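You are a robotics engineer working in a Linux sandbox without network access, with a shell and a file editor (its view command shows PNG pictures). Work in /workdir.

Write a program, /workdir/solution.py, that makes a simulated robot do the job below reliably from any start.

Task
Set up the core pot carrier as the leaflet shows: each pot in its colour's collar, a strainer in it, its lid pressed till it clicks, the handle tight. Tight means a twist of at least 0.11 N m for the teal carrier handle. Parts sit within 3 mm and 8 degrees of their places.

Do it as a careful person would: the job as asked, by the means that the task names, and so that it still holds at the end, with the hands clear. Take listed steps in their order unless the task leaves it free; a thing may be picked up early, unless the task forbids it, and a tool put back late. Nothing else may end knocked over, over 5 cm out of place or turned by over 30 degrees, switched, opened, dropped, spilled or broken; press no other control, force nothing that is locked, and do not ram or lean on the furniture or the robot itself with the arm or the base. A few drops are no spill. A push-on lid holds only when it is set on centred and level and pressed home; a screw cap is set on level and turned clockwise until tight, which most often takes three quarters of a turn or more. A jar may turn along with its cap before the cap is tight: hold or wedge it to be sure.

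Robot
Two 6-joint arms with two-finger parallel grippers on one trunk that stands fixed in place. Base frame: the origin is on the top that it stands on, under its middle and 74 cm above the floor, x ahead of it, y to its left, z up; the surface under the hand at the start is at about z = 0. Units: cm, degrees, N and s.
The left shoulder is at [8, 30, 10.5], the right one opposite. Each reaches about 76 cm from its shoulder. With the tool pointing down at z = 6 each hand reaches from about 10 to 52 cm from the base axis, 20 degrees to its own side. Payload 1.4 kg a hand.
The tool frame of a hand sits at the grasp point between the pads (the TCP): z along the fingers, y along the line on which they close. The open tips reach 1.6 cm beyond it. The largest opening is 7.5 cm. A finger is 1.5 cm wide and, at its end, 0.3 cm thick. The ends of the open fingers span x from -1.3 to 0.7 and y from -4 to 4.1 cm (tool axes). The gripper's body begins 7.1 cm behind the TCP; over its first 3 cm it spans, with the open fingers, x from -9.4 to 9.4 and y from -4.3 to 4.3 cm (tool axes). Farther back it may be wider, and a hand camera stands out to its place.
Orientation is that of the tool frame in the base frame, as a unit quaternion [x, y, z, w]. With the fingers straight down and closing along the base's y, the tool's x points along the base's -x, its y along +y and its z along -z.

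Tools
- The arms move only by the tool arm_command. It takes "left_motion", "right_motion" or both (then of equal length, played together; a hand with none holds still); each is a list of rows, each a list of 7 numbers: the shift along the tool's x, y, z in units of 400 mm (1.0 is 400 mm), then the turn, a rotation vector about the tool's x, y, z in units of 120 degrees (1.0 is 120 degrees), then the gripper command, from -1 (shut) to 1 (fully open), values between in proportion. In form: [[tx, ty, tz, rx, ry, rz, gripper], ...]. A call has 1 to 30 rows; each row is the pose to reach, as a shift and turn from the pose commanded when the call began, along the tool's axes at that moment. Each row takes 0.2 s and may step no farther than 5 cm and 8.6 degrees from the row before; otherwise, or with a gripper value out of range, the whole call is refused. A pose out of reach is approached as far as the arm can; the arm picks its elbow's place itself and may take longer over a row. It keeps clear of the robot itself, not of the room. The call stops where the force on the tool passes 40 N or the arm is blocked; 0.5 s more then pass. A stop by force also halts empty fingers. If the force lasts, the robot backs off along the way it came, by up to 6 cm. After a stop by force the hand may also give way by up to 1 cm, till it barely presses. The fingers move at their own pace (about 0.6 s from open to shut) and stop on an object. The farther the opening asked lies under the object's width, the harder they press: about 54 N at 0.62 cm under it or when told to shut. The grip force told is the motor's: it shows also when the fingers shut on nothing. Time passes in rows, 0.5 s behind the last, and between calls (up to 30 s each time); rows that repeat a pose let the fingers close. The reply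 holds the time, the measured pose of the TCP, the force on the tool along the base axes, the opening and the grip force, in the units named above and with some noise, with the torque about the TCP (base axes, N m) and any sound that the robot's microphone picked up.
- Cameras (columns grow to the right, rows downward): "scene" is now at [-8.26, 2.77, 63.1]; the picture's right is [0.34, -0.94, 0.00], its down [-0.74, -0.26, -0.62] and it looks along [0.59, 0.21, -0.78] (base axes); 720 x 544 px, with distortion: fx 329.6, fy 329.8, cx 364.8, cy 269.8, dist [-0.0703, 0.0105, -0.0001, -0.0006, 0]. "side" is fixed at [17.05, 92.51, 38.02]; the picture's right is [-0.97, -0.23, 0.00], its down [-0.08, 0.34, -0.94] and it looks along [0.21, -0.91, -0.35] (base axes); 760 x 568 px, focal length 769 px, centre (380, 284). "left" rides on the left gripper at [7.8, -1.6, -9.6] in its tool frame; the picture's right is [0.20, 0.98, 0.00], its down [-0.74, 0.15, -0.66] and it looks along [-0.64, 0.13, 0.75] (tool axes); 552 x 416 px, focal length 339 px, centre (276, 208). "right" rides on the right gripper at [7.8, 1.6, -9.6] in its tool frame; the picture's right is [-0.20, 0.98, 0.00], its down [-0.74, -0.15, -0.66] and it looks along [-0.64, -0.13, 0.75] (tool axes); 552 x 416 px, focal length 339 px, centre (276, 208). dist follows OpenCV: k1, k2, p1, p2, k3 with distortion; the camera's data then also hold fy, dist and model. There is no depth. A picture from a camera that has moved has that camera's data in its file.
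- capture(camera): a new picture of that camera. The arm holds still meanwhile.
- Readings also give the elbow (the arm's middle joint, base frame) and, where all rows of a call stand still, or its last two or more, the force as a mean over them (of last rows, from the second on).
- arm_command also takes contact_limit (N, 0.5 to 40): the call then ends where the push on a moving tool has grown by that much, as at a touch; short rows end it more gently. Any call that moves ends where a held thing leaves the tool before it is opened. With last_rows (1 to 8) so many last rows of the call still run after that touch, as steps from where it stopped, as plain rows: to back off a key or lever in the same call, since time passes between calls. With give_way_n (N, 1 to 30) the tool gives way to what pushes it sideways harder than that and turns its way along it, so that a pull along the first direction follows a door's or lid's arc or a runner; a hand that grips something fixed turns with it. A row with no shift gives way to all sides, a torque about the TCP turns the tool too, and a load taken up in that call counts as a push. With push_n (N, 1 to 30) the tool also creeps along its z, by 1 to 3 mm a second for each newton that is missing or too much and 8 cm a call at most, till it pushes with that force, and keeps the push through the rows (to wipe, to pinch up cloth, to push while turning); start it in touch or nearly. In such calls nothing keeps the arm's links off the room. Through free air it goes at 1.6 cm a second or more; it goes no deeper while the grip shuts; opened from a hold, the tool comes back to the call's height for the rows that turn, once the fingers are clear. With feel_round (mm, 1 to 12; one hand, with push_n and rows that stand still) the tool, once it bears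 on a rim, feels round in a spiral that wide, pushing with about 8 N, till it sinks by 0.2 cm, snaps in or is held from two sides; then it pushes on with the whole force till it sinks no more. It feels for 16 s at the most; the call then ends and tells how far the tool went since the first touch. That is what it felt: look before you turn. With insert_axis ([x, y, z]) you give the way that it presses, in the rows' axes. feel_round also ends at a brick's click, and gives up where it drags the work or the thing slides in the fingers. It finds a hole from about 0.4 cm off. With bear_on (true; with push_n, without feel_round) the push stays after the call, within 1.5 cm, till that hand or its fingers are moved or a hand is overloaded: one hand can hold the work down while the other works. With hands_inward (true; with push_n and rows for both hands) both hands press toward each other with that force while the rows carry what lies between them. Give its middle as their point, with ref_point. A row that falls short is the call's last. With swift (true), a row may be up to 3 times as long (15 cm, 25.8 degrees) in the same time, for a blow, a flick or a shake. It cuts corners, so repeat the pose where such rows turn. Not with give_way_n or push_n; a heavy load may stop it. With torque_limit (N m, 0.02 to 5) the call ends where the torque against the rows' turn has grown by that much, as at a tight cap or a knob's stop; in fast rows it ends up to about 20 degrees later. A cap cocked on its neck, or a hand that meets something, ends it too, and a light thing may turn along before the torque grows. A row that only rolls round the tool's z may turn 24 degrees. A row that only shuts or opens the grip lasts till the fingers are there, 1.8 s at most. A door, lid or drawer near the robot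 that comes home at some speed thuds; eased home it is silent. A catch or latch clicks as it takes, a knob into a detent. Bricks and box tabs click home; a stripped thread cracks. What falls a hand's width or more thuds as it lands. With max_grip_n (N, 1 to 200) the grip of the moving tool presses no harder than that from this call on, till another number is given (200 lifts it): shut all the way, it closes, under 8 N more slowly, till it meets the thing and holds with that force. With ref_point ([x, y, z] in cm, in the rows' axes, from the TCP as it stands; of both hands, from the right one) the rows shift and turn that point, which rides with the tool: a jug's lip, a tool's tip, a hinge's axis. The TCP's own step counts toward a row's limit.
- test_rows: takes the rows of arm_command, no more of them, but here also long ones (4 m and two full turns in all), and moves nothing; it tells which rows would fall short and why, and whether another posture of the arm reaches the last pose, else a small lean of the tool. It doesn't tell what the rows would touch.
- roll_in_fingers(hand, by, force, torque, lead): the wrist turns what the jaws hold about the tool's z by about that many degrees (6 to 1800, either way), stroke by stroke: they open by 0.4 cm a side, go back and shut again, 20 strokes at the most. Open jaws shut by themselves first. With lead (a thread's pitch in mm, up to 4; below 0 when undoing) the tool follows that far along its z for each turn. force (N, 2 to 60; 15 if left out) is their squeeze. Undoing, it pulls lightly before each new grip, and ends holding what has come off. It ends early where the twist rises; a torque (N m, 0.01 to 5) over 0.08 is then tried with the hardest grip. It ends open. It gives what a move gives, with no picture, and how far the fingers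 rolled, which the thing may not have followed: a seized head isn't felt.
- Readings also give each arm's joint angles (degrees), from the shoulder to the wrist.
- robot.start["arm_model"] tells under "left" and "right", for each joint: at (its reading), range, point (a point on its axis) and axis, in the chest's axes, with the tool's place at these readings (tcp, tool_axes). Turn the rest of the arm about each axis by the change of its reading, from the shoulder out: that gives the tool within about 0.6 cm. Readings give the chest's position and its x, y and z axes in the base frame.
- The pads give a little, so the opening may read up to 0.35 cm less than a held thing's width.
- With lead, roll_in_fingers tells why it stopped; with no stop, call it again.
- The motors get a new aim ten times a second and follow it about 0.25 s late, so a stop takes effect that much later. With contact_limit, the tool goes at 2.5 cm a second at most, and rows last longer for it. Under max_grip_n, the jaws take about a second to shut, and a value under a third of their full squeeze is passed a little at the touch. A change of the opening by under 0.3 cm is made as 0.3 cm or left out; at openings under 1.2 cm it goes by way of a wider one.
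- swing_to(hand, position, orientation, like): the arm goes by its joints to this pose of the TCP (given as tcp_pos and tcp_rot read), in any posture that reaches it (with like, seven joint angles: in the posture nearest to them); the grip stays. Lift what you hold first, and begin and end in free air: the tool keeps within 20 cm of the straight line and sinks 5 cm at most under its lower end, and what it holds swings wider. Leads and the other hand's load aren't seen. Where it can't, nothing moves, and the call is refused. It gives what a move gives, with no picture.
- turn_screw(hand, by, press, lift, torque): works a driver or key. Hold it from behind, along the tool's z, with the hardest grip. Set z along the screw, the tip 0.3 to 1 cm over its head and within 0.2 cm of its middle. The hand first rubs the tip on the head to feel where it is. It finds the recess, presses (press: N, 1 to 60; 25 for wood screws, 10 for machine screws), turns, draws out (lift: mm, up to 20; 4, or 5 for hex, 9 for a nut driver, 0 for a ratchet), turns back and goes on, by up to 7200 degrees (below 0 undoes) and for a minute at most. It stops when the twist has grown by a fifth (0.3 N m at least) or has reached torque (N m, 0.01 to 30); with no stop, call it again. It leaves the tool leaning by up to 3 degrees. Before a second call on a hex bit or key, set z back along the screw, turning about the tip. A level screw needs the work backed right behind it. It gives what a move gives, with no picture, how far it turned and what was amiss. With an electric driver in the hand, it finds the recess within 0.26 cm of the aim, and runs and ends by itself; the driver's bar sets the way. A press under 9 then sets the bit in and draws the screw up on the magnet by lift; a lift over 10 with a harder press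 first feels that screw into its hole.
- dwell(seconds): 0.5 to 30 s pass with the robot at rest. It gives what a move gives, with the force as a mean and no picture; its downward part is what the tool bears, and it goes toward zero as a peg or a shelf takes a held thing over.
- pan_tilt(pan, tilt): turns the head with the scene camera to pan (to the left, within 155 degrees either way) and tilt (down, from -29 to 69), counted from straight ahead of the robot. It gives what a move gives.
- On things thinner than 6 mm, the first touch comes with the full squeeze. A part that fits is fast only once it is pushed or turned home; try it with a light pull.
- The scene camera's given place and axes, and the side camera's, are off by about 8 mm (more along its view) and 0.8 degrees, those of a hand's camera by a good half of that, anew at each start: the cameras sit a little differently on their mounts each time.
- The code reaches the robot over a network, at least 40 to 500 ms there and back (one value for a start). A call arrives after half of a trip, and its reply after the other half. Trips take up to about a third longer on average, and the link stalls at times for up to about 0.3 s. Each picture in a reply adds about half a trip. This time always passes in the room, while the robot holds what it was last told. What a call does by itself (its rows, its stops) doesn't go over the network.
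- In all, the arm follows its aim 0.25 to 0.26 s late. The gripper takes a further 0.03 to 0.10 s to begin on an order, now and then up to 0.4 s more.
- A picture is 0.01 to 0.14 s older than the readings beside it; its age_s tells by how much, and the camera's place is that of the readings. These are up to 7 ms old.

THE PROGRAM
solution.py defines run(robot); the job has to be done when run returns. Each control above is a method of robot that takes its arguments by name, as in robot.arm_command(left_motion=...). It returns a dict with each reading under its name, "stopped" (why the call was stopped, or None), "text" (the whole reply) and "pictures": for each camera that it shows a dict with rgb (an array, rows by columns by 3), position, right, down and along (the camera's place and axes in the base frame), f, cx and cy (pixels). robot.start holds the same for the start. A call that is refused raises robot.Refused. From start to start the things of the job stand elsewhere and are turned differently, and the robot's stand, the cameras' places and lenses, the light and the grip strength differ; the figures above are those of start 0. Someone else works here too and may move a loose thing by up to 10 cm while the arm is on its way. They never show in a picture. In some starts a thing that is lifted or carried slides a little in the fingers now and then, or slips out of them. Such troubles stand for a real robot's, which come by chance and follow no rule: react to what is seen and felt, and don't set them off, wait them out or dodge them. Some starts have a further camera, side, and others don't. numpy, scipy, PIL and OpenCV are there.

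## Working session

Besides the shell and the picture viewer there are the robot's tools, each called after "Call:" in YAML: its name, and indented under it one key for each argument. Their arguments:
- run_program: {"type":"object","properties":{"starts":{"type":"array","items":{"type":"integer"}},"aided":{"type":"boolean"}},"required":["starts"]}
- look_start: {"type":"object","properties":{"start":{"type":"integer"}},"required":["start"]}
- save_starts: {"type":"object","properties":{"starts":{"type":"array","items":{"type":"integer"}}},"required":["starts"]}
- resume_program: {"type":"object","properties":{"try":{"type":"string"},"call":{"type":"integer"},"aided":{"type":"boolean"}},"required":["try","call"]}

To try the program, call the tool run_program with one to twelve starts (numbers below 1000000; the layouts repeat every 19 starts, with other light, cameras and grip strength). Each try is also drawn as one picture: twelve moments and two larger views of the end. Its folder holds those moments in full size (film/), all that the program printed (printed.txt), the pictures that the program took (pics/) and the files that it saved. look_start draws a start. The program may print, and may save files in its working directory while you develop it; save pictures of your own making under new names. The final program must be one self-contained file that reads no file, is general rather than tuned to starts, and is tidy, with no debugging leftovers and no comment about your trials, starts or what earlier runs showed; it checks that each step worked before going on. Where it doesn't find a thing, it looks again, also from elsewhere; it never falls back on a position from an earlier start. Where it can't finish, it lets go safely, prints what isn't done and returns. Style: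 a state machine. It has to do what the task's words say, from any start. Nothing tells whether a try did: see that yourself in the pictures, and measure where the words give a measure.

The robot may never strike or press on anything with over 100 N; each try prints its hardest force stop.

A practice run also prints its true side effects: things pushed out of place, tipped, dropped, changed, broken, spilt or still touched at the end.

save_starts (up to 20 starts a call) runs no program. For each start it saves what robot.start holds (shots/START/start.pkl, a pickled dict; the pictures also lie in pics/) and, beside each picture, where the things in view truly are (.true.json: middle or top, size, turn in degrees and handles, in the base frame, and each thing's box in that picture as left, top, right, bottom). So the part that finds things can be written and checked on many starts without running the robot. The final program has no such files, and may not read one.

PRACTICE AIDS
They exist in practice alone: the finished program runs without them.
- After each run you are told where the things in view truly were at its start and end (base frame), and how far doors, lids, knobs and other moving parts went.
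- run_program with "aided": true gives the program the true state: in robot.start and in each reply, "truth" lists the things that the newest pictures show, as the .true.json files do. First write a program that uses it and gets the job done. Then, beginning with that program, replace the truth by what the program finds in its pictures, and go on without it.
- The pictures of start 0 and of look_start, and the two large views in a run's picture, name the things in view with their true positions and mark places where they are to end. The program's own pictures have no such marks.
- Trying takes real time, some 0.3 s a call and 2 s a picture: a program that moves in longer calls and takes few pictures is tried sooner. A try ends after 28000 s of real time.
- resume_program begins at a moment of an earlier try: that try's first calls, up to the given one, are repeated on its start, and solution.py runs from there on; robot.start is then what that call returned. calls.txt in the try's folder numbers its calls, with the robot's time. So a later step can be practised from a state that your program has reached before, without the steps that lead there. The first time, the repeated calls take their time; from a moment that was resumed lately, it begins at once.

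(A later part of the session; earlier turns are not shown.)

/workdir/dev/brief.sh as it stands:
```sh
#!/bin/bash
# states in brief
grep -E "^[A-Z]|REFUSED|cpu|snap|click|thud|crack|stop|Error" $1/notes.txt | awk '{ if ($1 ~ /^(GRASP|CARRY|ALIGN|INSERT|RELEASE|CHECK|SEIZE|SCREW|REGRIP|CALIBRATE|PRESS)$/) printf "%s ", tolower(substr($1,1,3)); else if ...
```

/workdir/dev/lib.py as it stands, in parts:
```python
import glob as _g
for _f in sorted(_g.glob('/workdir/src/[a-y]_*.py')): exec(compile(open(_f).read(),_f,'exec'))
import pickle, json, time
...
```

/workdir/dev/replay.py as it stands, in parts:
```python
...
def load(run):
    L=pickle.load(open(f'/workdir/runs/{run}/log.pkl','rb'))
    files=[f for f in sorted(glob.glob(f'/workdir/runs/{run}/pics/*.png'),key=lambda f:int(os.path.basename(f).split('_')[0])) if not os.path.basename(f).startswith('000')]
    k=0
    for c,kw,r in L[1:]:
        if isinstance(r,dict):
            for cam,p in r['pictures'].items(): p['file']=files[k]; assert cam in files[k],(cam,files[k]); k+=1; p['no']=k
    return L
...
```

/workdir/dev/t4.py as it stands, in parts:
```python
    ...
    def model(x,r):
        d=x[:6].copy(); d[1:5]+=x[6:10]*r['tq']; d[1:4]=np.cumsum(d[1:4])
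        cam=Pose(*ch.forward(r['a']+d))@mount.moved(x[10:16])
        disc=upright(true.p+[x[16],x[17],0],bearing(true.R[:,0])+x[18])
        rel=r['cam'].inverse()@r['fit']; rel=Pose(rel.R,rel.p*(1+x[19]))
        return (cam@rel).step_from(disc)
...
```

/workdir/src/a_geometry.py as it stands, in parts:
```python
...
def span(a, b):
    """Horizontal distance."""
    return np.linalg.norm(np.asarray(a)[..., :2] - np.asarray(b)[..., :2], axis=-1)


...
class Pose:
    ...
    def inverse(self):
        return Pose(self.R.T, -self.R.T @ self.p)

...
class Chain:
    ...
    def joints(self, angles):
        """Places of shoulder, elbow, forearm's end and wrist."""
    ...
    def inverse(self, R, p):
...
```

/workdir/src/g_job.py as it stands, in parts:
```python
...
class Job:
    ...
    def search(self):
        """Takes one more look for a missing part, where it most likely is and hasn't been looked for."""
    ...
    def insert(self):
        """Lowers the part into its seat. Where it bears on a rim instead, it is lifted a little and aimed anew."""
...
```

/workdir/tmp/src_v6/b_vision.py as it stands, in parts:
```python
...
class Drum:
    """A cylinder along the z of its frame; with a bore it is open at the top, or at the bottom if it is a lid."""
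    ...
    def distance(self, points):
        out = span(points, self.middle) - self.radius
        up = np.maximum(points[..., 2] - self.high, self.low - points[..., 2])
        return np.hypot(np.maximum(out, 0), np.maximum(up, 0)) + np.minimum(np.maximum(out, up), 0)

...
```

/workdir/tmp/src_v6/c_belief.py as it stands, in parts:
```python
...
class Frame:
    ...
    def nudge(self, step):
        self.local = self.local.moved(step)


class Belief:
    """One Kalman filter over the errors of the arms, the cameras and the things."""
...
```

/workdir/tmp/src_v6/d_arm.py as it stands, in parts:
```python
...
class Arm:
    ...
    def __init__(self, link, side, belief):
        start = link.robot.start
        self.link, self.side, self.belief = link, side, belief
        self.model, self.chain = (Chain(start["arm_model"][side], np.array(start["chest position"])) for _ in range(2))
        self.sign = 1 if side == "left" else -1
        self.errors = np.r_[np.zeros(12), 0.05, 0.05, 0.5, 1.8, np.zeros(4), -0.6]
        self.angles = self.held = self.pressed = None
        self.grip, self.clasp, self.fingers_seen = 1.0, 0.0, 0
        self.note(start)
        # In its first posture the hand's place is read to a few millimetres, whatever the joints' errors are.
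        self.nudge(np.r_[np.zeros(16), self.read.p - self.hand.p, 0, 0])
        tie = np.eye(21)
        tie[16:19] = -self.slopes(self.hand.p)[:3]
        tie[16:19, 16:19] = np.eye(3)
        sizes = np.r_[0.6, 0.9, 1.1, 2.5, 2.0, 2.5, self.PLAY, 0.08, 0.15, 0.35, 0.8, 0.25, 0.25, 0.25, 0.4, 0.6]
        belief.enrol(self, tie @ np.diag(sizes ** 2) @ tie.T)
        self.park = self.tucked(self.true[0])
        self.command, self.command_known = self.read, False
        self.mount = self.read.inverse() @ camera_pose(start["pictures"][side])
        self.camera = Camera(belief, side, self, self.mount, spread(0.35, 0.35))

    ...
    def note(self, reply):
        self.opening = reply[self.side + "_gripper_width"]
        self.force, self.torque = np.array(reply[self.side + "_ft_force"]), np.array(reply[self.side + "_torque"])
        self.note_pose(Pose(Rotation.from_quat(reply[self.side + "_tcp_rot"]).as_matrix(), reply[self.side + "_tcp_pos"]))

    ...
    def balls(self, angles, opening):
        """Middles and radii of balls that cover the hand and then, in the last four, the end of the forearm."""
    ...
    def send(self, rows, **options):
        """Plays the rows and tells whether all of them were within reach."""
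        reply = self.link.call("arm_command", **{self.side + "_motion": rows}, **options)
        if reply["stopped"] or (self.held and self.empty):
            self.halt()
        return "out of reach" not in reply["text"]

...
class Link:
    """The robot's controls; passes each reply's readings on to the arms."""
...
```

```bash
cd /workdir && for r in 100 101 102 103 104 105 106 107 109; do echo "== $r"; bash dev/brief.sh runs/024_start$r 40 | grep -vE "\| gra car ali (ins rel che|HOOK t[0-9]+ lid \| rel che pre SNAP#[0-9]+) $" | sed -E 's/ cost [0-9.]+//; s/HOOK t[0-9]+ lid \|/hook/g; s/ +/ /g; s/#[0-9]+ t[0-9.]+ arm[^|]*\|//g' | cut -c1-230; done
```

```text
== 100
SURVEY t0 None | cal cal cal cal cal cal 
t271 strainer left -> [11.4 -0.4 0. ] | SEARCH t276 strainer | 
t343 lid right -> purple | gra car ali hook ali hook rel che pre SNAP#327 EXAMINE t388 lid | 
t388 lid right -> green | gra car ali hook ali hook rel che pre SNAP#367 
t463 lid right -> yellow | gra car ali hook rel che pre SNAP#422 MAKE_ROOM t494 lid | EXAMINE t494 lid | MAKE_ROOM t494 lid | EXAMINE t494 lid | SEARCH t494 lid | SEARCH t504 lid | EXAMINE t512 lid | 
t515 lid right -> orange | gra car ali hook RECOVER t533 lid | car ali hook ali hook rel che pre SNAP#485 
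t576 handle right -> [ 15.8 -58.8 0. ] | gra SET_DOWN t584 handle | 
t596 handle right -> centre | gra car ali ins ENGAGE t627 handle | strokes scr  TIGHTEN t856 centre handle | reg sei scr  TIGHTEN t873 centre handle | reg che VERIFY t882 centre handle | FINISH t886 centre handle | END t890 | 
== 101
SURVEY t0 None | cal cal cal cal cal cal 
t169 green pot right -> [13.8 1.2 0. ] | gra SET_DOWN t180 green pot | 
t335 strainer right -> [18.6 3.2 0. ] | gra SET_DOWN t346 strainer | 
t673 handle right -> [18.2 5.2 0. ] | gra RECOVER t684 handle | 
t685 handle right -> [18.2 5.2 0. ] | SEARCH t687 handle | 
t690 handle right -> [18.2 5.2 0. ] | gra SET_DOWN t700 handle |  RECOVER t701 handle | SEARCH t703 handle | 
t705 handle right -> [18.2 5.2 0. ] | gra RECOVER t711 handle | 
t713 handle right -> [18.2 5.2 0. ] | gra RECOVER t716 handle | 
t718 handle right -> [13.17 0.75 1.32] | gra SET_DOWN t728 handle | 
t739 handle right -> [18.2 5.2 0. ] | gra SET_DOWN t749 handle | 
t762 handle left -> centre | gra car ali ins ENGAGE t795 handle | strokes scr  TIGHTEN t1028 centre handle | reg sei scr  TIGHTEN t1047 centre handle | reg che VERIFY t1056 centre handle | FINISH t1060 centre handle | END t1065 | 
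== 102
SURVEY t0 None | cal cal cal cal cal cal 
t531 lid right -> blue | gra car ali hook ali hook rel che pre SNAP#361 
t585 lid right -> yellow | gra car ali hook ali hook rel che pre SNAP#394 
t638 lid right -> green | gra car ali hook ali hook rel che pre SNAP#430 EXAMINE t696 handle | 
t701 handle right -> [11. -0.4 0. ] | gra SET_DOWN t715 handle | 
t733 handle right -> centre | gra car ali ins ENGAGE t767 handle | strokes scr  TIGHTEN t1032 centre handle | reg sei scr  TIGHTEN t1053 centre handle | reg che VERIFY t1060 centre handle | FINISH t1065 centre handle | END t1071 |
== 103
SURVEY t0 None | cal cal cal cal cal cal 
t477 lid right -> blue | gra car ali hook ali hook ali hook ali hook ali hook rel che pre SNAP#387 
t653 lid right -> red | gra car ali hook RECOVER t679 lid | car ali hook ali hook rel che pre SNAP#484 EXAMINE t719 handle | 
t723 handle right -> [ 4.6 -63.6 1.32] | gra SET_DOWN t735 handle | EXAMINE t745 handle | 
t748 handle right -> [ 0.2 -58.8 0. ] | gra RECOVER t754 handle | 
t756 handle right -> [ 0.2 -58.8 0. ] | gra SET_DOWN t765 handle | 
t779 handle right -> centre | gra car ali ins ENGAGE t826 handle | strokes scr  TIGHTEN t1072 centre handle | reg sei scr  TIGHTEN t1090 centre handle | reg che VERIFY t1097 centre handle | FINISH t1108 centre handle | END t1112 |
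== 104
SURVEY t0 None | cal cal cal cal cal cal 
t318 lid right -> green | gra car ali hook ali hook rel che pre SNAP#290 
t441 lid right -> orange | gra car ali hook ali hook rel che pre SNAP#379 
t483 lid right -> purple | gra car ali hook ali hook rel che pre SNAP#412 
t524 lid right -> red | gra car ali hook ali hook rel che pre SNAP#444 EXAMINE t565 handle | 
t570 handle right -> [ 7.4 -56.8 0. ] | gra SET_DOWN t583 handle | 
t595 handle right -> centre | gra car ali ins ENGAGE t632 handle | strokes scr  TIGHTEN t868 centre handle | reg sei scr  TIGHTEN t885 centre handle | reg che VERIFY t894 centre handle | FINISH t898 centre handle | END t902 | 
== 105
SURVEY t0 None | cal cal cal cal cal cal 
t222 strainer right -> blue | 
t246 strainer right -> yellow | gra car ali ins rel che SEARCH t267 strainer | SEARCH t272 strainer | 
t366 lid right -> orange | gra car ali hook ali hook rel che pre SNAP#329 
t478 lid right -> green | gra car ali hook ali hook rel che pre SNAP#420 SEARCH t516 handle | 
t519 handle right -> [ 2.2 -54.8 0. ] | gra RECOVER t524 handle | 
t526 handle right -> [ 4.2 -59.2 0. ] | gra RECOVER t536 handle | 
t537 handle right -> [ 2.2 -54.8 0. ] | gra RECOVER t547 handle | 
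t548 handle right -> [ 4.2 -59.2 0. ] | gra RECOVER t558 handle | 
t560 handle right -> [ 2.2 -54.8 0. ] | gra RECOVER t570 handle | 
t572 handle right -> [ -6.23 -60.98 1.32] | gra SET_DOWN t580 handle | EXAMINE t591 handle | 
t593 handle right -> [ -0.6 -54.8 0. ] | gra SET_DOWN t601 handle | 
t614 handle right -> centre | gra car ali ins ENGAGE t649 handle | strokes scr  TIGHTEN t867 centre handle | reg che VERIFY t878 centre handle | FINISH t882 centre handle | END t886 | 
== 106
SURVEY t0 None | cal cal cal cal cal cal 
t380 lid right -> green | gra car ali hook ali hook ali hook ali hook ali hook ali hook ali hook WITHDRAW t468 lid | car ali hook rel che pre SNAP#370 
t495 lid right -> orange | gra car ali hook ali hook rel che pre SNAP#402 
t578 lid right -> red | gra car ali hook ali hook rel che pre SNAP#468 
t624 lid right -> purple | gra car ali hook rel che pre SNAP#492 SEARCH t656 handle | 
t660 handle right -> [12.6 -0.4 0. ] | gra SET_DOWN t670 handle | 
t687 handle right -> centre | gra car ali ins ENGAGE t707 handle | strokes scr  TIGHTEN t944 centre handle | reg che VERIFY t955 centre handle | FINISH t959 centre handle | END t964 | 
== 107
SURVEY t0 None | cal cal cal cal cal cal 
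t140 purple pot right -> purple | EXAMINE t142 purple pot | 
t334 strainer left -> [11. -0.4 0. ] | gra SET_DOWN t346 strainer | 
t552 lid right -> orange | gra car ali hook ali hook ali hook rel che pre SNAP#440 
t645 handle right -> [13.4 -4.8 1.32] | gra SET_DOWN t654 handle | 
t667 handle left -> [15. -5.6 0. ] | gra SET_DOWN t686 handle | 
t699 handle right -> centre | gra car ali ins ENGAGE t734 handle | strokes scr  TIGHTEN t967 centre handle | reg sei scr  TIGHTEN t985 centre handle | reg che VERIFY t991 centre handle | FINISH t996 centre handle | END t1000 | 
== 109
SURVEY t0 None | cal cal cal cal cal cal 
t140 orange pot left -> [11.4 -0.8 0. ] | gra SET_DOWN t154 orange pot | 
t297 strainer left -> [11.4 0.4 0. ] | gra SET_DOWN t307 strainer | 
t484 lid right -> green | gra car ali hook ali hook rel che pre SNAP#428 
t525 lid right -> yellow | gra car ali hook ali hook ali hook rel che pre SNAP#477 
t576 handle right -> [ 6.6 -60.4 0. ] | gra SET_DOWN t588 handle | 
t598 handle right -> centre | gra car ali ins ENGAGE t630 handle | strokes scr  TIGHTEN t850 centre handle | reg sei scr  TIGHTEN t867 centre handle | reg che VERIFY t873 centre handle | FINISH t877 centre handle | END t882 | 
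```

```bash
cd /workdir && awk '/^HOOK t392/,/^END/' runs/024_start108/notes.txt | grep -vE "ok  (disc|orange pot)" | cut -c1-175 | head -90
```

```text
HOOK t392 lid
  #315 t395.4 arm r n13 [44.76 -6.44  6.16] F [0.7 0.9 1.1] Tz 0.0 w 3.67 g 13.5   
  #316 pic 119 right
      BAD orange pot sup 0.89/12 chi 1 step [ 0.03  0.03 -0.04] [0.1 0.  0. ] at [45.   -6.32  1.28] tilt 0.4 loc [ 2.82 -4.89  1.29]
      ok  lid sup 0.99/45 chi 0 step [ 0.06  0.02 -0.05] [ 0.1 -0.   0. ] at [45.19 -6.2   4.22] tilt 0.6 loc [-0.06  0.01  1.99] miss [0.19 0.12]
RELEASE t395 lid
  #317 t396.8 arm r n2 [44.72 -6.37  6.16] F [-1.  -0.1  0. ] Tz -0.02 w 4.48 g 0.0   
  #318 t398.2 arm r n4 [44.88 -6.38 10.31] F [-7.1 -5.  -4.9] Tz 0.01 w 4.48 g 0.0   
CHECK t398 orange lid
  #319 pic 120 right
      BAD orange pot sup 0.00/0 chi 0 step [0. 0. 0.] [0. 0. 0.] at [45.   -6.32  1.28] tilt 0.4 loc [ 2.82 -4.89  1.29]
      ok  orange lid sup 0.97/77 chi 2 step [ 0.13  0.07 -0.07] [-0.1  0.1  0. ] at [45.04 -6.28  3.89] tilt 0.2 loc [ 2.86 -4.89  3.89]
PRESS t398 orange lid
  #320 t401.4 arm r n3 [44.57 -6.55  8.7 ] F [8.8 6.2 3.2] Tz -0.08 w 0.0 g 31.8   
  #321 pic 121 right
      BAD orange pot sup 0.00/6 chi 0 step [0. 0. 0.] [0. 0. 0.] at [45.   -6.32  1.28] tilt 0.4 loc [ 2.82 -4.89  1.29]
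  #322 t402.9 arm r n4 [44.54 -6.49  7.51] F [2.2 2.2 3.6] Tz 0.01 w 0.0 g 31.4   
  #323 t404.7 arm r n6 [44.59 -6.58  7.4 ] F [3.2 2.8 7.6] Tz -0.02 w 0.0 g 31.6   
  #324 t405.9 arm r n3 [44.54 -6.55  7.39] F [0.4 0.7 7.2] Tz -0.05 w 0.0 g 31.4   
  #325 t407.1 arm r n3 [44.57 -6.59  7.37] F [ 2.4  1.3 10. ] Tz -0.02 w 0.0 g 31.6   
  #326 t408.2 arm r n3 [44.5  -6.52  7.37] F [-1.2 -0.7  8.1] Tz 0.01 w 0.0 g 31.4   
  #327 t409.4 arm r n3 [44.56 -6.58  7.34] F [-1.1  0.1  9.6] Tz 0.01 w 0.0 g 31.7   
  #328 t410.6 arm r n3 [44.49 -6.48  7.31] F [-2.1 -1.4 11.5] Tz 0.02 w 0.0 g 32.3   
  #329 t411.8 arm r n3 [44.52 -6.56  7.3 ] F [-1.7 -0.2 13. ] Tz 0.02 w 0.0 g 31.5   
  #330 t412.9 arm r n3 [44.5  -6.52  7.28] F [-1.4 -0.8 15. ] Tz 0.01 w 0.0 g 31.8   
  #331 t414.1 arm r n3 [44.5  -6.55  7.27] F [-1.  -1.7 13.6] Tz 0.02 w 0.0 g 32.0   
  #332 t415.3 arm r n3 [44.5  -6.54  7.25] F [-3.2 -1.5 15.1] Tz 0.0 w 0.0 g 31.3   
  #333 t417.2 arm r n7 [44.52 -6.63  7.85] F [-4.1 -2.4 -1.3] Tz -0.02 w 0.0 g 31.7   
  #334 t418.4 arm r n3 [44.53 -6.48  9.99] F [-2.7 -0.8 -0.6] Tz -0.03 w 0.0 g 31.3   
CHOOSE t418 orange lid
CHECK t418 orange lid
  #335 pic 122 right
      BAD orange pot sup 0.00/5 chi 0 step [0. 0. 0.] [0. 0. 0.] at [44.99 -6.3   1.28] tilt 0.4 loc [ 2.82 -4.89  1.29]
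      ok  orange lid sup 0.92/78 chi 3 step [ 0.14  0.07 -0.12] [ 0.1 -0.3  0.1] at [45.04 -6.25  3.9 ] tilt 0.1 loc [ 2.88 -4.89  3.91]
PRESS t418 orange lid
  #336 t419.6 arm r n2 [44.59 -6.38  8.76] F [2.9 1.6 0.9] Tz 0.06 w 0.0 g 31.6   
  #337 pic 123 right
      BAD orange pot sup 0.00/6 chi 0 step [0. 0. 0.] [0. 0. 0.] at [44.98 -6.28  1.28] tilt 0.4 loc [ 2.82 -4.89  1.29]
  #338 t421.1 arm r n4 [44.5  -6.54  7.5 ] F [2.9 0.9 1.9] Tz -0.01 w 0.0 g 31.7   
  #339 t423.1 arm r n7 [44.53 -6.64  7.42] F [-0.2 -0.9  5.8] Tz 0.0 w 0.0 g 32.0   
  #340 t424.3 arm r n3 [44.52 -6.61  7.4 ] F [1.3 1.4 8.9] Tz 0.02 w 0.0 g 31.5   
  #341 t425.5 arm r n3 [44.5  -6.6   7.39] F [ 0.4 -0.1  9. ] Tz -0.02 w 0.0 g 31.8   
  #342 t426.6 arm r n3 [44.43 -6.51  7.35] F [-0.4 -0.9  9.6] Tz 0.05 w 0.0 g 31.6   
  #343 t427.8 arm r n3 [44.49 -6.63  7.34] F [-1.1 -0.1 10.5] Tz -0.02 w 0.0 g 32.1   
  #344 t429.0 arm r n3 [44.43 -6.52  7.31] F [-2.2 -1.2 11.6] Tz 0.02 w 0.0 g 31.7   
  #345 t430.2 arm r n3 [44.52 -6.64  7.26] F [-4.5 -2.7 12. ] Tz 0.0 w 0.0 g 31.2   
  #346 t431.3 arm r n3 [44.46 -6.56  7.27] F [-1.5 -1.1 13.8] Tz -0.05 w 0.0 g 31.7   
  #347 t432.5 arm r n3 [44.48 -6.62  7.23] F [-1.4 -0.3 16.2] Tz -0.02 w 0.0 g 31.2   
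  #348 t433.7 arm r n3 [44.4  -6.48  7.23] F [-2.4 -1.6 17.1] Tz 0.0 w 0.0 g 31.9   
  #349 t435.7 arm r n7 [44.52 -6.67  8.03] F [-1.4 -1.  -0.4] Tz 0.01 w 0.0 g 31.7   
  #350 t436.8 arm r n3 [44.52 -6.59  9.82] F [0.7 0.5 0.1] Tz -0.08 w 0.0 g 31.8   
CHOOSE t437 lid
APPROACH t437 lid right -> orange cost 2.2 take [  9.  32. 105. 169.   2.   9.] lean 12 leave [ 31.  42.  90. 169.  -2.  -9.]
  #351 t439.2 arm r n8 [ 45.78 -23.54   6.47] F [-5.2 -0.5 -1.1] Tz 0.04 w 5.54 g 0.0   
  #352 pic 124 right
      ok  lid sup 1.00/78 chi 1 step [ 0.01 -0.1  -0.07] [-0.1 -0.1 -0.1] at [ 46.19 -23.32   0.37] tilt 0.0
GRASP t439 lid
  #353 t440.9 arm r n5 [ 45.69 -23.35   2.37] F [-2.1 -1.2  0.6] Tz 0.02 w 5.54 g 0.1   
  #354 pic 125 right
      ok  lid sup 0.96/79 chi 4 step [ 0.03  0.11 -0.03] [-0.1 -0.4  0.2] at [ 46.19 -23.32   0.37] tilt 0.0
  #355 t443.2 arm r n2 [ 45.73 -23.43   2.27] F [2.  0.2 0.1] Tz -0.03 w 3.67 g 12.4   
  #356 t444.6 arm r n4 [ 45.71 -23.47   5.89] F [-0.7  0.3 -1.1] Tz 0.03 w 3.67 g 12.7   
CARRY t445 lid
  #357 t447.2 arm r n10 [44.42 -6.55  8.94] F [2.  0.3 0.4] Tz -0.02 w 3.67 g 11.7   
  #358 pic 126 right
      BAD orange pot sup 0.00/4 chi 0 step [0. 0. 0.] [0. 0. 0.] at [45.   -6.24  1.28] tilt 0.4 loc [ 2.82 -4.89  1.29]
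      ok  lid sup 0.89/43 chi 2 step [ 0.09  0.06 -0.01] [ 0.3 -0.5  0. ] at [44.88 -6.35  7.01] tilt 0.1 loc [-0.11  0.    1.92] miss [-0.11 -0.11]
ALIGN t447 lid
  #359 t448.5 arm r n3 [44.54 -6.53  7.53] F [5.3 3.2 1.5] Tz 0.03 w 3.67 g 12.6   
  #360 pic 127 right
      BAD orange pot sup 0.00/5 chi 0 step [0. 0. 0.] [0. 0. 0.] at [45.   -6.24  1.28] tilt 0.4 loc [ 2.82 -4.89  1.29]
      ok  lid sup 0.77/43 chi 0 step [ 0.05  0.03 -0.05] [-0.  -0.2  0. ] at [44.99 -6.28  5.64] tilt 0.2 loc [-0.12  0.    1.92] miss [-0.01 -0.04]
  #361 t449.7 arm r n2 [44.56 -6.62  7.45] F [3.6 2.1 4.8] Tz -0.02 w 3.67 g 12.0   
  #362 pic 128 right
      BAD orange pot sup 0.00/6 chi 0 step [0. 0. 0.] [0. 0. 0.] at [44.99 -6.25  1.28] tilt 0.4 loc [ 2.82 -4.89  1.29]
      ok  lid sup 0.76/43 chi 0 step [ 0.04  0.02 -0.04] [-0.1 -0.1 -0. ] at [44.99 -6.29  5.59] tilt 0.8 loc [-0.12  0.    1.93] miss [ 0.   -0.04]
HOOK t450 lid
  #363 t453.2 arm r n13 [45.12 -6.07  7.55] F [1.5 0.9 7.5] Tz 0.03 w 3.67 g 12.7   
  #364 pic 129 right
      BAD orange pot sup 0.00/5 chi 0 step [0. 0. 0.] [0. 0. 0.] at [44.98 -6.26  1.28] tilt 0.4 loc [ 2.82 -4.89  1.29]
      ok  lid sup 0.51/35 chi 5 step [-0.28 -0.18 -1.3 ] [-0.8  1.1  0.1] at [45.56 -5.78  4.26] tilt 1.6 loc [0.37 0.01 3.3 ] miss [0.57 0.48]
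  #365 t455.8 arm r n9 [45.15 -6.13  8.77] F [-0.3 -0.4 -1.7] Tz 0.0 w 3.67 g 12.3   
ALIGN t456 lid
  #366 t456.7 arm r n2 [44.71 -6.35  9.14] F [-9.  -5.7 -4.3] Tz 0.08 w 3.67 g 12.0   
  #367 pic 130 right
      BAD orange pot sup 0.00/4 chi 0 step [0. 0. 0.] [0. 0. 0.] at [44.99 -6.26  1.28] tilt 0.4 loc [ 2.82 -4.89  1.29]
      ok  lid sup 0.49/63 chi 4 step [-0.4  -0.25  0.18] [-2.9  3.5  0.1] at [44.88 -6.3   5.75] tilt 4.3 loc [0.59 0.02 3.34] miss [-0.11 -0.05]
  #368 t458.2 arm r n3 [44.69 -6.53  8.17] F [3.1 1.5 0.3] Tz -0.01 w 3.67 g 12.0   
  #369 pic 131 right
      BAD orange pot sup 0.00/7 chi 0 step [0. 0. 0.] [0. 0. 0.] at [45.   -6.27  1.28] tilt 0.4 loc [ 2.82 -4.89  1.29]
```

```bash
cd /workdir && cat dev/t32.py | head -30; for r in 100 103; do n=$(grep -n "^RECOVER" runs/024_start$r/notes.txt | head -1 | cut -d: -f1); sed -n "$((n-4)),$((n+8))p" runs/024_start$r/notes.txt | grep -v " pic " | cut -c1-330; done
```

```text
import re,sys,numpy as np
num=lambda s:np.array([float(x) for x in s.split()])
for run in sys.argv[1:]:
    T=re.split(r'\n(?=[A-Z]{4,})',open(f'/workdir/runs/{run}/notes.txt').read()); sup=None
    for t in T:
        m=re.findall(r'ok  \w+ lid sup ([\d.]+)/(\d+).*at \[(.*?)\] tilt ([\d.]+)',t)
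        if m: sup=m[-1]
        if t.startswith('PRESS'):
            c=[(num(a),num(f),w,'snap' in r) for a,f,w,r in re.findall(r'arm . n\d+ \[(.*?)\] F \[(.*?)\] Tz \S+ w (\S+)(.*)',t)]
            if len(c)<4: continue
            z=num(sup[2]); k=[i for i,x in enumerate(c) if x[3]]; k=k[0] if k else len(c)-3
            print(run[-7:],'sup',sup[0],'z %.2f t%s'%(z[2],sup[3]),'w',c[0][2],'| tip-top %.2f F%.0f | %.2f F%.0f | slide %.2f %.2f | %s F%.0f'%(c[1][0][2]-1.57-z[2]-1.74,c[1][1][2],c[2][0][2]-1.57-z[2]-1.74,c[2][1][2],np.linalg.norm((c[2][0]-c[1][0])[:2]),max(np.linalg.norm((x[0]-c[1][0])[:2]) for x in c[2:k+1]),'snap' if c[k][3] else 'NONE',max(x[1][2] for x in c)))
      BAD orange pot sup 0.46/27 chi 0 step [-0.03 -0.01  0.03] [ 0.   0.1 -0. ] at [ 23.74 -22.28   1.3 ] tilt 0.2 loc [ 2.82 -4.87  1.29]
      ok  lid sup 0.95/43 chi 0 step [ 0. -0. -0.] [-0. -0. -0.] at [ 23.77 -22.32   4.76] tilt 0.1 loc [-0.29 -0.01  1.99] miss [ 0.03 -0.04]
HOOK t532 lid
  #450 t533.4 arm r n13 [ 22.58 -22.79   6.73] F [0.2 0.6 0.7] Tz -0.01 w 3.68 g 14.2   right hand out of reach, approached as far as the arm can: row 5 (row 5: the arm would meet the robot's body; short by 0.4 cm and 2.0 degrees)
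RECOVER t533 lid
  #451 t534.8 arm r n4 [ 22.75 -22.9    9.79] F [-0.4  0.2 -0.9] Tz 0.0 w 3.68 g 14.4   
CARRY t535 lid
  #452 t538.3 arm r n15 [ 23.36 -21.63   9.16] F [-2.3 -0.9 -1.4] Tz 0.09 w 3.68 g 14.7   
      ok  disc sup 0.85/159 chi 0 step [ 0.14 -0.07  0.03] [ 0.  -0.  -0.2] at [ 28.94 -19.91   0.  ] tilt 0.0
      ok  orange pot sup 0.60/74 chi 4 step [-0.06 -0.03  0.  ] [ 0.7 -0.3  0. ] at [ 23.77 -22.35   1.35] tilt 0.2 loc [ 2.82 -4.93  1.34]
      ok  lid sup 0.93/43 chi 0 step [ 0.   -0.01 -0.  ] [-0.1 -0.   0. ] at [ 23.77 -22.28   7.31] tilt 0.3 loc [-0.29 -0.01  1.99] miss [0.   0.06]
ALIGN t538 lid
      BAD red pot sup 0.39/28 chi 1 step [-0.02  0.    0.01] [-0. -0.  0.] at [ 16.02 -23.42   1.28] tilt 0.6 loc [ 5.6  -0.    1.27]
      ok  lid sup 0.91/44 chi 0 step [ 0.05  0.17 -0.14] [0. 0. 0.] at [ 15.93 -23.47   4.83] tilt 0.1 loc [-0.17 -0.    1.92] miss [-0.1  -0.04]
HOOK t677 lid
  #459 t678.6 arm r n13 [ 16.03 -24.11   6.76] F [0.9 1.9 0. ] Tz -0.02 w 3.68 g 14.4   right hand out of reach, approached as far as the arm can: row 2 (row 2: the arm would meet the robot's body; short by 0.3 cm and 4.0 degrees)
RECOVER t679 lid
  #460 t680.3 arm r n4 [ 15.82 -24.19   9.58] F [-1.3  0.1 -0.7] Tz 0.02 w 3.68 g 13.4   
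CARRY t680 lid
  #461 t684.6 arm r n17 [ 15.52 -23.42   9.24] F [0.3 1.  0.4] Tz -0.02 w 3.68 g 13.5   
      ok  disc sup 0.83/162 chi 0 step [ 0.07  0.04 -0.01] [ 0.  -0.  -0.1] at [ 21.68 -23.45   0.01] tilt 0.0
      ok  red pot sup 0.57/76 chi 1 step [-0.    0.02  0.01] [-0.2 -0.  -0.1] at [ 16.09 -23.35   1.28] tilt 0.6 loc [ 5.6  -0.01  1.27]
      ok  lid sup 0.82/44 chi 1 step [ 0.19 -0.02 -0.15] [ 0.1 -0.1  0. ] at [ 16.07 -23.36   7.39] tilt 0.3 loc [-0.18 -0.    1.93] miss [-0.02 -0.01]
ALIGN t685 lid
```

```bash
cd /workdir && awk '/^SEARCH t516/,/^SET_DOWN t580/' runs/024_start105/notes.txt | grep -vE " pic |^CHOOSE| disc " | cut -c1-250 | head -70
```

```text
SEARCH t516 handle
  #423 t519.4 arm r n12 [ 18.04 -41.38  14.01] F [-0.6  1.4 -0.3] Tz -0.01 w 7.44 g 0.1   
APPROACH t519 handle right -> [  2.2 -54.8   0. ] cost 3.5 take [-100.  -26.  109.  186.  -34. -100.] lean 35 leave [-57.   9. 129. 196.  51. -70.]
  #425 t523.3 arm r n12 [  8.92 -42.92   7.16] F [ 1.3 -1.9  1.3] Tz -0.04 w 4.45 g 0.2   right hand out of reach, approached as far as the arm can: row 11 (row 11: the arm would meet the robot's body; short by 0.5 cm and 6.0 degrees)
      ok  handle sup 0.91/120 chi 1 step [0.08 0.01 0.08] [ 0.1 -0.   0.1] at [ 15.87 -43.05   1.62] tilt 86.7
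GRASP t523 handle
  #427 t524.5 arm r n5 [  8.94 -42.53   5.55] F [ 0.2 -0.2  2.3] Tz 0.04 w 4.45 g 0.0   right hand out of reach, approached as far as the arm can: row 2 (row 2: the arm would meet the robot's body; short by 0.5 cm and 1.0 degrees)
RECOVER t524 handle
  #428 t525.9 arm r n4 [  8.95 -42.51   8.58] F [-0.2  0.8 -1. ] Tz 0.0 w 4.45 g 0.1   
APPROACH t526 handle right -> [  4.2 -59.2   0. ] cost 3.5 take [-114.  -20.  116.  188.  -18.   66.] lean 21 leave [-119.  -15.  121.  141.  -58.  -47.]
  #429 t530.4 arm r n16 [  1.91 -57.18  20.09] F [-0.2  2.  -3.8] Tz 0.11 w 4.45 g 0.0   
  #430 t534.4 arm r n17 [  9.15 -42.81   6.97] F [0.  0.6 0.4] Tz 0.04 w 4.45 g 0.1   
      ok  handle sup 0.88/156 chi 2 step [ 0.05  0.12 -0.02] [ 0.2 -0.   0.2] at [ 15.88 -43.03   1.64] tilt 86.7
GRASP t534 handle
  #432 t535.5 arm r n5 [  9.14 -42.81   6.53] F [ 0.3 -0.3  3.2] Tz 0.06 w 4.45 g 0.0   right hand out of reach, approached as far as the arm can: row 1 (row 1: the arm would meet the robot's body; short by 0.6 cm and 0.0 degrees)
RECOVER t536 handle
  #433 t536.9 arm r n4 [  9.22 -42.73   9.35] F [-2.6 -2.   1.2] Tz 0.04 w 4.45 g 0.1   
APPROACH t537 handle right -> [  2.2 -54.8   0. ] cost 6.6 take [-100.  -26.  109.  186.  -34. -100.] lean 35 leave [-57.   9. 129. 196.  51. -70.]
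  #434 t541.6 arm r n17 [  0.86 -56.29  19.73] F [-1.6 -2.1  4.2] Tz -0.05 w 3.54 g 0.1   
  #435 t545.8 arm r n18 [  8.63 -42.85   6.87] F [0.4 0.  0.9] Tz -0.01 w 3.54 g 0.0   
      ok  handle sup 0.86/111 chi 0 step [ 0.06 -0.03 -0.03] [-0.1  0.   0.1] at [ 15.88 -43.03   1.63] tilt 86.7
GRASP t546 handle
  #437 t547.0 arm r n5 [  8.63 -42.81   5.61] F [-1.1 -1.9  2.4] Tz -0.03 w 3.54 g 0.1   right hand out of reach, approached as far as the arm can: row 2 (row 2: the arm would meet the robot's body; short by 0.8 cm and 0.0 degrees)
RECOVER t547 handle
  #438 t548.4 arm r n4 [  8.75 -42.84   8.42] F [-0.7 -0.4 -1.2] Tz -0.01 w 3.54 g 0.1   
APPROACH t548 handle right -> [  4.2 -59.2   0. ] cost 6.8 take [-114.  -20.  116.  188.  -18.   66.] lean 21 leave [-119.  -15.  121.  141.  -58.  -47.]
  #439 t553.1 arm r n17 [  0.71 -56.69  19.9 ] F [ 0.2  3.4 -4.3] Tz -0.02 w 3.54 g 0.1   
  #440 t557.3 arm r n18 [  9.16 -42.91   7.09] F [-0.1 -0.2  0.8] Tz 0.0 w 3.54 g 0.0   
      ok  handle sup 0.88/156 chi 2 step [ 0.06  0.09 -0.  ] [ 0.1 -0.1  0.1] at [ 15.89 -43.02   1.63] tilt 86.7
GRASP t557 handle
  #442 t558.5 arm r n5 [  9.16 -42.72   6.25] F [-1.5 -0.8  2.4] Tz 0.01 w 3.54 g 0.0   right hand out of reach, approached as far as the arm can: row 2 (row 2: the arm would meet the robot's body; short by 1.1 cm and 0.0 degrees)
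RECOVER t558 handle
  #443 t559.9 arm r n4 [  9.23 -42.65   9.09] F [ 1.   0.6 -1.3] Tz -0.02 w 3.54 g 0.0   
APPROACH t560 handle right -> [  2.2 -54.8   0. ] cost 8.9 take [-89. -30. 105. 179. -26. -88.] lean 27 leave [-55.  16. 136. 204.  57. -62.]
  #444 t564.6 arm r n17 [  2.16 -57.58  20.22] F [-0.4  0.  -0.9] Tz 0.05 w 3.54 g 0.1   
  #445 t568.9 arm r n18 [  8.86 -42.75   7.02] F [ 0.1 -0.5  0.1] Tz 0.04 w 3.54 g 0.1   
      ok  handle sup 0.94/126 chi 4 step [-0.01 -0.13  0.03] [-0.1  0.1  0. ] at [ 15.89 -43.04   1.64] tilt 86.7
GRASP t569 handle
  #447 t570.1 arm r n5 [  8.93 -42.66   5.77] F [-0.6 -0.6  2.2] Tz 0.03 w 3.54 g 0.0   right hand out of reach, approached as far as the arm can: row 2 (row 2: the arm would meet the robot's body; short by 0.9 cm and 0.0 degrees)
RECOVER t570 handle
  #448 t571.5 arm r n4 [  8.91 -42.75   8.72] F [-0.5  1.5 -3.7] Tz 0.06 w 3.54 g 0.0   
APPROACH t572 handle right -> [ -6.23 -60.98   1.32] cost 6.9 take [-44. -12. 113. 180.  -0. -43.] lean 1 leave [-110.   22.  110.  176.    1.    0.]
  #449 t575.0 arm r n6 [ 15.12 -43.05   6.73] F [-0.9  0.6  1.3] Tz -0.01 w 4.34 g 0.0   
      ok  handle sup 0.95/114 chi 1 step [ 0.03 -0.03 -0.09] [-0.   0.3 -0.1] at [ 15.89 -43.04   1.62] tilt 86.6
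GRASP t575 handle
  #451 t576.8 arm r n5 [ 15.04 -43.     2.78] F [-0.2 -0.1  0.7] Tz 0.01 w 4.34 g 0.0   
      ok  handle sup 0.93/121 chi 1 step [-0.02 -0.   -0.02] [-0.   0.3 -0.1] at [ 15.89 -43.05   1.61] tilt 86.5
  #453 t578.8 arm r n2 [ 14.96 -42.89   2.68] F [-0.6  0.7  1. ] Tz 0.01 w 2.34 g 30.5   
  #454 t580.2 arm r n4 [ 14.95 -42.89   6.56] F [-0.1  0.5 -1. ] Tz 0.0 w 2.34 g 30.7   
SET_DOWN t580 handle
```

```bash
cd /workdir && cat > dev/t36.py <<'EOF'
import sys,glob,pickle,re,numpy as np
sys.path.insert(0,'/workdir')
G={}; exec('\n'.join(open(f).read() for f in sorted(glob.glob('/workdir/src/[a-y]_*.py'))),G); globals().update({k:v for k,v in G.items() if not k.startswith('__')})
np.set_printoptions(precision=1,suppress=True,linewidth=200)
class R: pass
rows=[]
for f in sorted(glob.glob('/workdir/runs/0[12]*_start*/log.pkl')):
    try: L=pickle.load(open(f,'rb'))
    except Exception: continue
    if 'arm_model' not in L[0][2]: continue
    r=R(); r.start=L[0][2]
    try: link=Link(r,Belief())
    except Exception as e: continue
    for a in link.arms: a.errors[:]=0; a.nudge(0.0)
    for c,kw,rep in L[1:]:
        if c!='arm_command' or isinstance(rep,str): continue
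        a=link.arms['right_motion' in kw]
        ang=a.model.inverse(Rotation.from_quat(rep[a.side+'_tcp_rot']).as_matrix(),np.array(rep[a.side+'_tcp_pos']))
        op=rep[a.side+'_gripper_width']; n=len(kw[a.side+'_motion'])
        pts,rad=a.balls(ang,op); sh,el=a.chain.joints(ang)[:2]
        t=np.clip((pts-sh)@(el-sh)/a.chain.links[0]**2,0,1)
        own=(np.linalg.norm(pts-sh-t[:,None]*(el-sh),axis=1)-4-rad)[:-3]
        post=Drum(None,5.3,0,11,middle=a.model.base).distance(pts)-rad
        trunk=Drum(None,6.5,0,80,middle=(-6,0)).distance(pts)-rad
        hit="robot's body" in rep['text'] or 'meet' in rep['text']
        m=re.search(r'\(row.*?\)',rep['text'])
        rows.append((hit,f.split('/')[-2],own.min(),own.argmin(),post.min(),post.argmin(),trunk.min(),ang,span(np.array(rep[a.side+'_tcp_pos']),a.model.base),m and m.group(0),n,pts[post.argmin()]-a.model.base))
for r in rows:
    if r[0]: print(r[1],'own %.1f(%d) post %.1f(%d) trunk %.1f'%r[2:7],r[7].round(0),'r%.0f'%r[8],r[11],r[9][1:8],r[9].split('by')[-1],'n',r[10])
ok=[r for r in rows if not r[0]]
print(len(ok),'free; smallest post gaps',np.sort([r[4] for r in ok])[:200:8]); print('own',np.sort([r[2] for r in ok])[:200:8])
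pickle.dump(rows,open('/workdir/tmp/self.pkl','wb'))
EOF
python dev/t36.py | tail -50
```

```text
015_start0 own 1.5(49) post 1.7(49) trunk 11.7 [ 67. -32. 107. 147.   6.   7.] r22 [1.2 9.6 8.1] row 4:   0.3 cm and 0.0 degrees) n 5
024_start100 own 0.4(49) post 1.7(49) trunk 21.4 [ 25. -29.  96. 160.   1.   3.] r18 [ 5.6  5.1 14.7] row 5:   0.4 cm and 2.0 degrees) n 13
024_start101 own 1.0(49) post 1.2(49) trunk 18.4 [ 44. -38. 103. 143.   6.   8.] r21 [4.4 8.  8.1] row 3:   0.7 cm and 0.0 degrees) n 5
024_start101 own 1.3(49) post 1.3(49) trunk 13.7 [ 68. -52.  90. 146.  30.  36.] r17 [-1.4  9.1  8.1] row 1:   0.5 cm and 0.0 degrees) n 5
024_start101 own 1.4(49) post 1.4(49) trunk 13.1 [ 71. -53.  89. 147.  32.  39.] r17 [-1.8  9.1  8.1] row 1:   1.0 cm and 0.0 degrees) n 5
024_start103 own 0.4(49) post 1.7(49) trunk 22.5 [  4. -17. 106. 172.   1.   0.] r17 [ 7.9  2.2 14.3] row 3:   0.5 cm and 0.0 degrees) n 4
024_start103 own 0.4(15) post 1.1(15) trunk 18.6 [ 29. -36.  92. 175. -10. -53.] r11 [ 6.   4.2 11.5] row 2:   0.3 cm and 4.0 degrees) n 13
024_start103 own 4.6(49) post 4.9(49) trunk 22.3 [-89. -20. 114. 146.   2.  -2.] r26 [  1.2 -12.7   7.5] row 4:   1.2 cm and 0.0 degrees) n 5
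024_start105 own 1.6(15) post 2.1(15) trunk 19.9 [-94. -28.  96. 185. -31. -87.] r13 [ 1.6 -8.2 11.8] row 11:  0.5 cm and 6.0 degrees) n 12
024_start105 own 1.2(15) post 1.7(15) trunk 20.2 [-95. -27. 101. 187. -32. -89.] r13 [ 1.5 -7.9 10.3] row 2:   0.5 cm and 1.0 degrees) n 5
024_start105 own 1.9(34) post 2.4(34) trunk 21.4 [-115.  -24.  106.  191.  -19.   68.] r14 [-1.  -8.7 10.1] row 1:   0.6 cm and 0.0 degrees) n 5
024_start105 own 1.6(15) post 2.2(15) trunk 20.2 [-100.  -27.  101.  189.  -34.  -98.] r13 [ 0.8 -8.5  9.9] row 2:   0.8 cm and 0.0 degrees) n 5
024_start105 own 2.2(39) post 2.8(34) trunk 21.4 [-114.  -24.  106.  191.  -19.   69.] r13 [-1.  -9.   9.8] row 2:   1.1 cm and 0.0 degrees) n 5
024_start105 own 1.5(15) post 2.1(15) trunk 18.6 [-89. -32.  97. 182. -27. -86.] r13 [ 1.5 -8.3 10.3] row 2:   0.9 cm and 0.0 degrees) n 5
12679 free; smallest post gaps [0.  0.6 0.8 1.2 1.3 1.5 1.7 1.7 1.8 1.9 2.  2.2 2.2 2.3 2.3 2.3 2.4 2.4 2.4 2.4 2.4 2.5 2.5 2.5 2.6]
own [-0.2  0.1  0.3  0.4  0.4  0.5  0.6  0.6  0.7  0.7  0.7  0.7  0.7  0.7  0.8  0.8  0.8  0.9  0.9  0.9  0.9  0.9  1.   1.   1. ]
```

```bash
cd /workdir && awk '/^APPROACH t748/,/^SET_DOWN t765/' runs/024_start103/notes.txt | grep -vE " pic |^CHOOSE| disc " | cut -c1-250 | head -16; cat > dev/t37.py <<'EOF'
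import pickle,numpy as np
np.set_printoptions(precision=1,suppress=True,linewidth=200)
rows=pickle.load(open('/workdir/tmp/self.pkl','rb'))
ok=[r for r in rows if not r[0]]
seen=[]
for r in sorted(ok,key=lambda r:r[4])[:400]:
    if any(abs(r[7][1:]-s).max()<6 for s in seen): continue
    seen.append(r[7][1:]); print(r[1],'own %.1f(%d) post %.1f(%d)'%r[2:6],r[7].round(0),'r%.0f'%r[8],r[11])
EOF
python dev/t37.py | head -36
```

```text
APPROACH t748 handle right -> [  0.2 -58.8   0. ] cost 3.2 take [-89. -19. 117. 143.   1.   1.] lean 37 leave [-65.  10. 128. 186.  52. -82.]
  #505 t752.0 arm r n9 [  5.43 -56.59   6.42] F [-1.1 -0.2  1.1] Tz 0.05 w 4.42 g 0.1   
      ok  handle sup 0.89/105 chi 0 step [ 0.02 -0.06  0.02] [0.1 0.  0.3] at [  5.39 -63.82   1.43] tilt 89.3
GRASP t752 handle
  #507 t754.2 arm r n5 [  5.4  -56.54   3.46] F [-0.5  0.7  1.1] Tz -0.02 w 4.42 g 0.1   right hand out of reach, approached as far as the arm can: row 4 (row 4: the arm would meet the robot's body; short by 1.2 cm and 0.0 degrees)
RECOVER t754 handle
  #508 t755.9 arm r n4 [  5.46 -56.59   6.38] F [-0.4 -0.7 -1.1] Tz -0.02 w 4.42 g 0.0   
APPROACH t756 handle right -> [  0.2 -58.8   0. ] cost 5.7 take [-89. -12. 116. 151.   1.   1.] lean 29 leave [-63.  15. 134. 192.  60. -77.]
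  #509 t757.9 arm r n3 [  5.43 -56.77   6.36] F [ 1.6 -1.9  1.2] Tz -0.03 w 4.42 g 0.1   
      ok  handle sup 0.90/124 chi 1 step [-0.09 -0.03 -0.04] [ 0. -0.  0.] at [  5.36 -63.81   1.44] tilt 89.3
GRASP t758 handle
  #511 t760.3 arm r n5 [  5.28 -56.54   2.32] F [0.3 0.6 0.6] Tz -0.02 w 4.42 g 0.2   
      ok  handle sup 0.94/87 chi 1 step [-0.08 -0.04 -0.04] [ 0.1 -0.1  0. ] at [  5.34 -63.81   1.43] tilt 89.3
  #513 t763.0 arm r n2 [  5.24 -56.55   2.16] F [-0.5  1.2 -0.2] Tz -0.02 w 2.5 g 32.5   
  #514 t764.7 arm r n4 [  5.31 -56.43   6.06] F [-0.9 -0.6 -0.8] Tz 0.03 w 2.5 g 31.7   
SET_DOWN t765 handle
024_start103 own 0.3(49) post 0.0(49) [ 43. -50.  85. 163.  17.  36.] r11 [-2.5  6.6 12.9]
024_start103 own -0.2(49) post 0.2(49) [ 41. -27. 103. 167.   7.  16.] r16 [ 2.   7.4 12.6]
015_start8 own 0.0(49) post 0.5(49) [  6. -31. 101. 173.   6.  23.] r12 [ 3.3  6.1 13.7]
024_start100 own 0.6(49) post 1.0(49) [ 28. -31. 102. 157.   6.  14.] r19 [ 5.1  7.2 11.2]
024_start101 own 0.5(49) post 1.1(49) [ 43. -40.  95. 143.   6.   8.] r21 [ 4.4  7.8 10.9]
024_start101 own 0.9(49) post 1.2(49) [ 68. -52.  84. 146.  29.  36.] r17 [-1.5  9.  10.8]
024_start103 own 0.6(15) post 1.2(15) [ 32. -34.  93. 176.  -9. -51.] r11 [ 6.   4.5 11.5]
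015_start8 own 0.4(49) post 1.5(49) [  4. -17. 107. 172.   2.   2.] r17 [ 7.8  2.5 13.9]
011_start0 own 1.3(49) post 1.6(49) [ 69. -31. 107. 149.   7.   9.] r21 [0.7 9.5 8.3]
020_start6 own 1.2(49) post 1.7(49) [ 42. -32.  98. 150.   4.   7.] r21 [ 5.1  8.1 11.9]
024_start103 own 0.5(49) post 2.0(49) [ 30. -36.  95. 173.   6.  25.] r11 [-0.4  6.8 15.3]
024_start105 own 1.5(15) post 2.2(15) [-89. -32.  94. 181. -27. -86.] r13 [ 1.4 -8.3 11.5]
024_start105 own 1.6(15) post 2.2(15) [-100.  -29.   98.  188.  -34.  -98.] r13 [ 0.8 -8.5 11.1]
024_start103 own 1.9(49) post 2.2(49) [ 10. -37.  92. 170.  11.  35.] r12 [ 3.3  7.9 14.6]
024_start103 own 1.4(12) post 2.3(12) [ 29. -36.  85. 175. -11. -53.] r11 [ 6.5  4.2 12.9]
024_start100 own 1.4(49) post 2.3(49) [ 27. -33.  93. 156.   6.  14.] r19 [ 5.   7.  14.7]
024_start105 own 1.9(34) post 2.5(34) [-115.  -24.  105.  191.  -19.   68.] r14 [-1.  -8.7 10.5]
015_start8 own 1.8(49) post 2.6(49) [ 10. -23. 101. 160. -11. -19.] r21 [ 9.9  0.2 13.4]
020_start4 own 2.3(49) post 2.7(49) [ 32. -23. 104. 167.  -7. -36.] r18 [10.1  0.2 13.2]
024_start103 own 2.1(49) post 2.7(49) [-82. -10. 113. 173.  -3. -21.] r19 [ -1.1 -10.4  12.1]
024_start105 own 2.1(34) post 2.8(34) [-114.  -26.   98.  191.  -19.   68.] r14 [-0.9 -8.6 12.9]
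024_start103 own 1.4(49) post 2.8(30) [ 30. -36.  88. 173.   6.  25.] r11 [ 8.6  2.  11.8]
015_start8 own 2.0(49) post 2.9(30) [ 42. -46.  78. 165.  17.  37.] r11 [ 7.9  2.3 13.2]
024_start104 own 2.4(49) post 2.9(49) [ 28. -21. 105. 167.   2.  18.] r18 [ 5.4  8.7 13.4]
024_start105 own 2.6(49) post 2.9(49) [-30. -17. 111. 172.   4.  22.] r17 [10.7  0.3 12. ]
024_start100 own 2.8(49) post 3.2(49) [ 30. -31.  97. 159.  11.  26.] r19 [ 4.9  9.4 13.4]
017_start8 own 2.6(30) post 3.3(30) [ 24. -29.  91. 180.   3.  30.] r11 [ 8.6  2.3 12.9]
024_start103 own 1.4(49) post 3.3(49) [ 40. -28.  94. 167.   6.  16.] r16 [ 2.3  7.5 16.3]
017_start8 own 1.1(49) post 3.3(33) [ 23. -27.  97. 180.  -0.  20.] r11 [ 9.5  1.3 11.8]
023_start9 own 2.7(49) post 3.3(49) [ 13. -15. 107. 166.  -1.   3.] r21 [ 9.7  4.7 13.2]
023_start9 own 3.3(49) post 3.5(49) [-132.  -38.   92.  167.  -28.  -67.] r15 [-11.1  -2.1  12.2]
```

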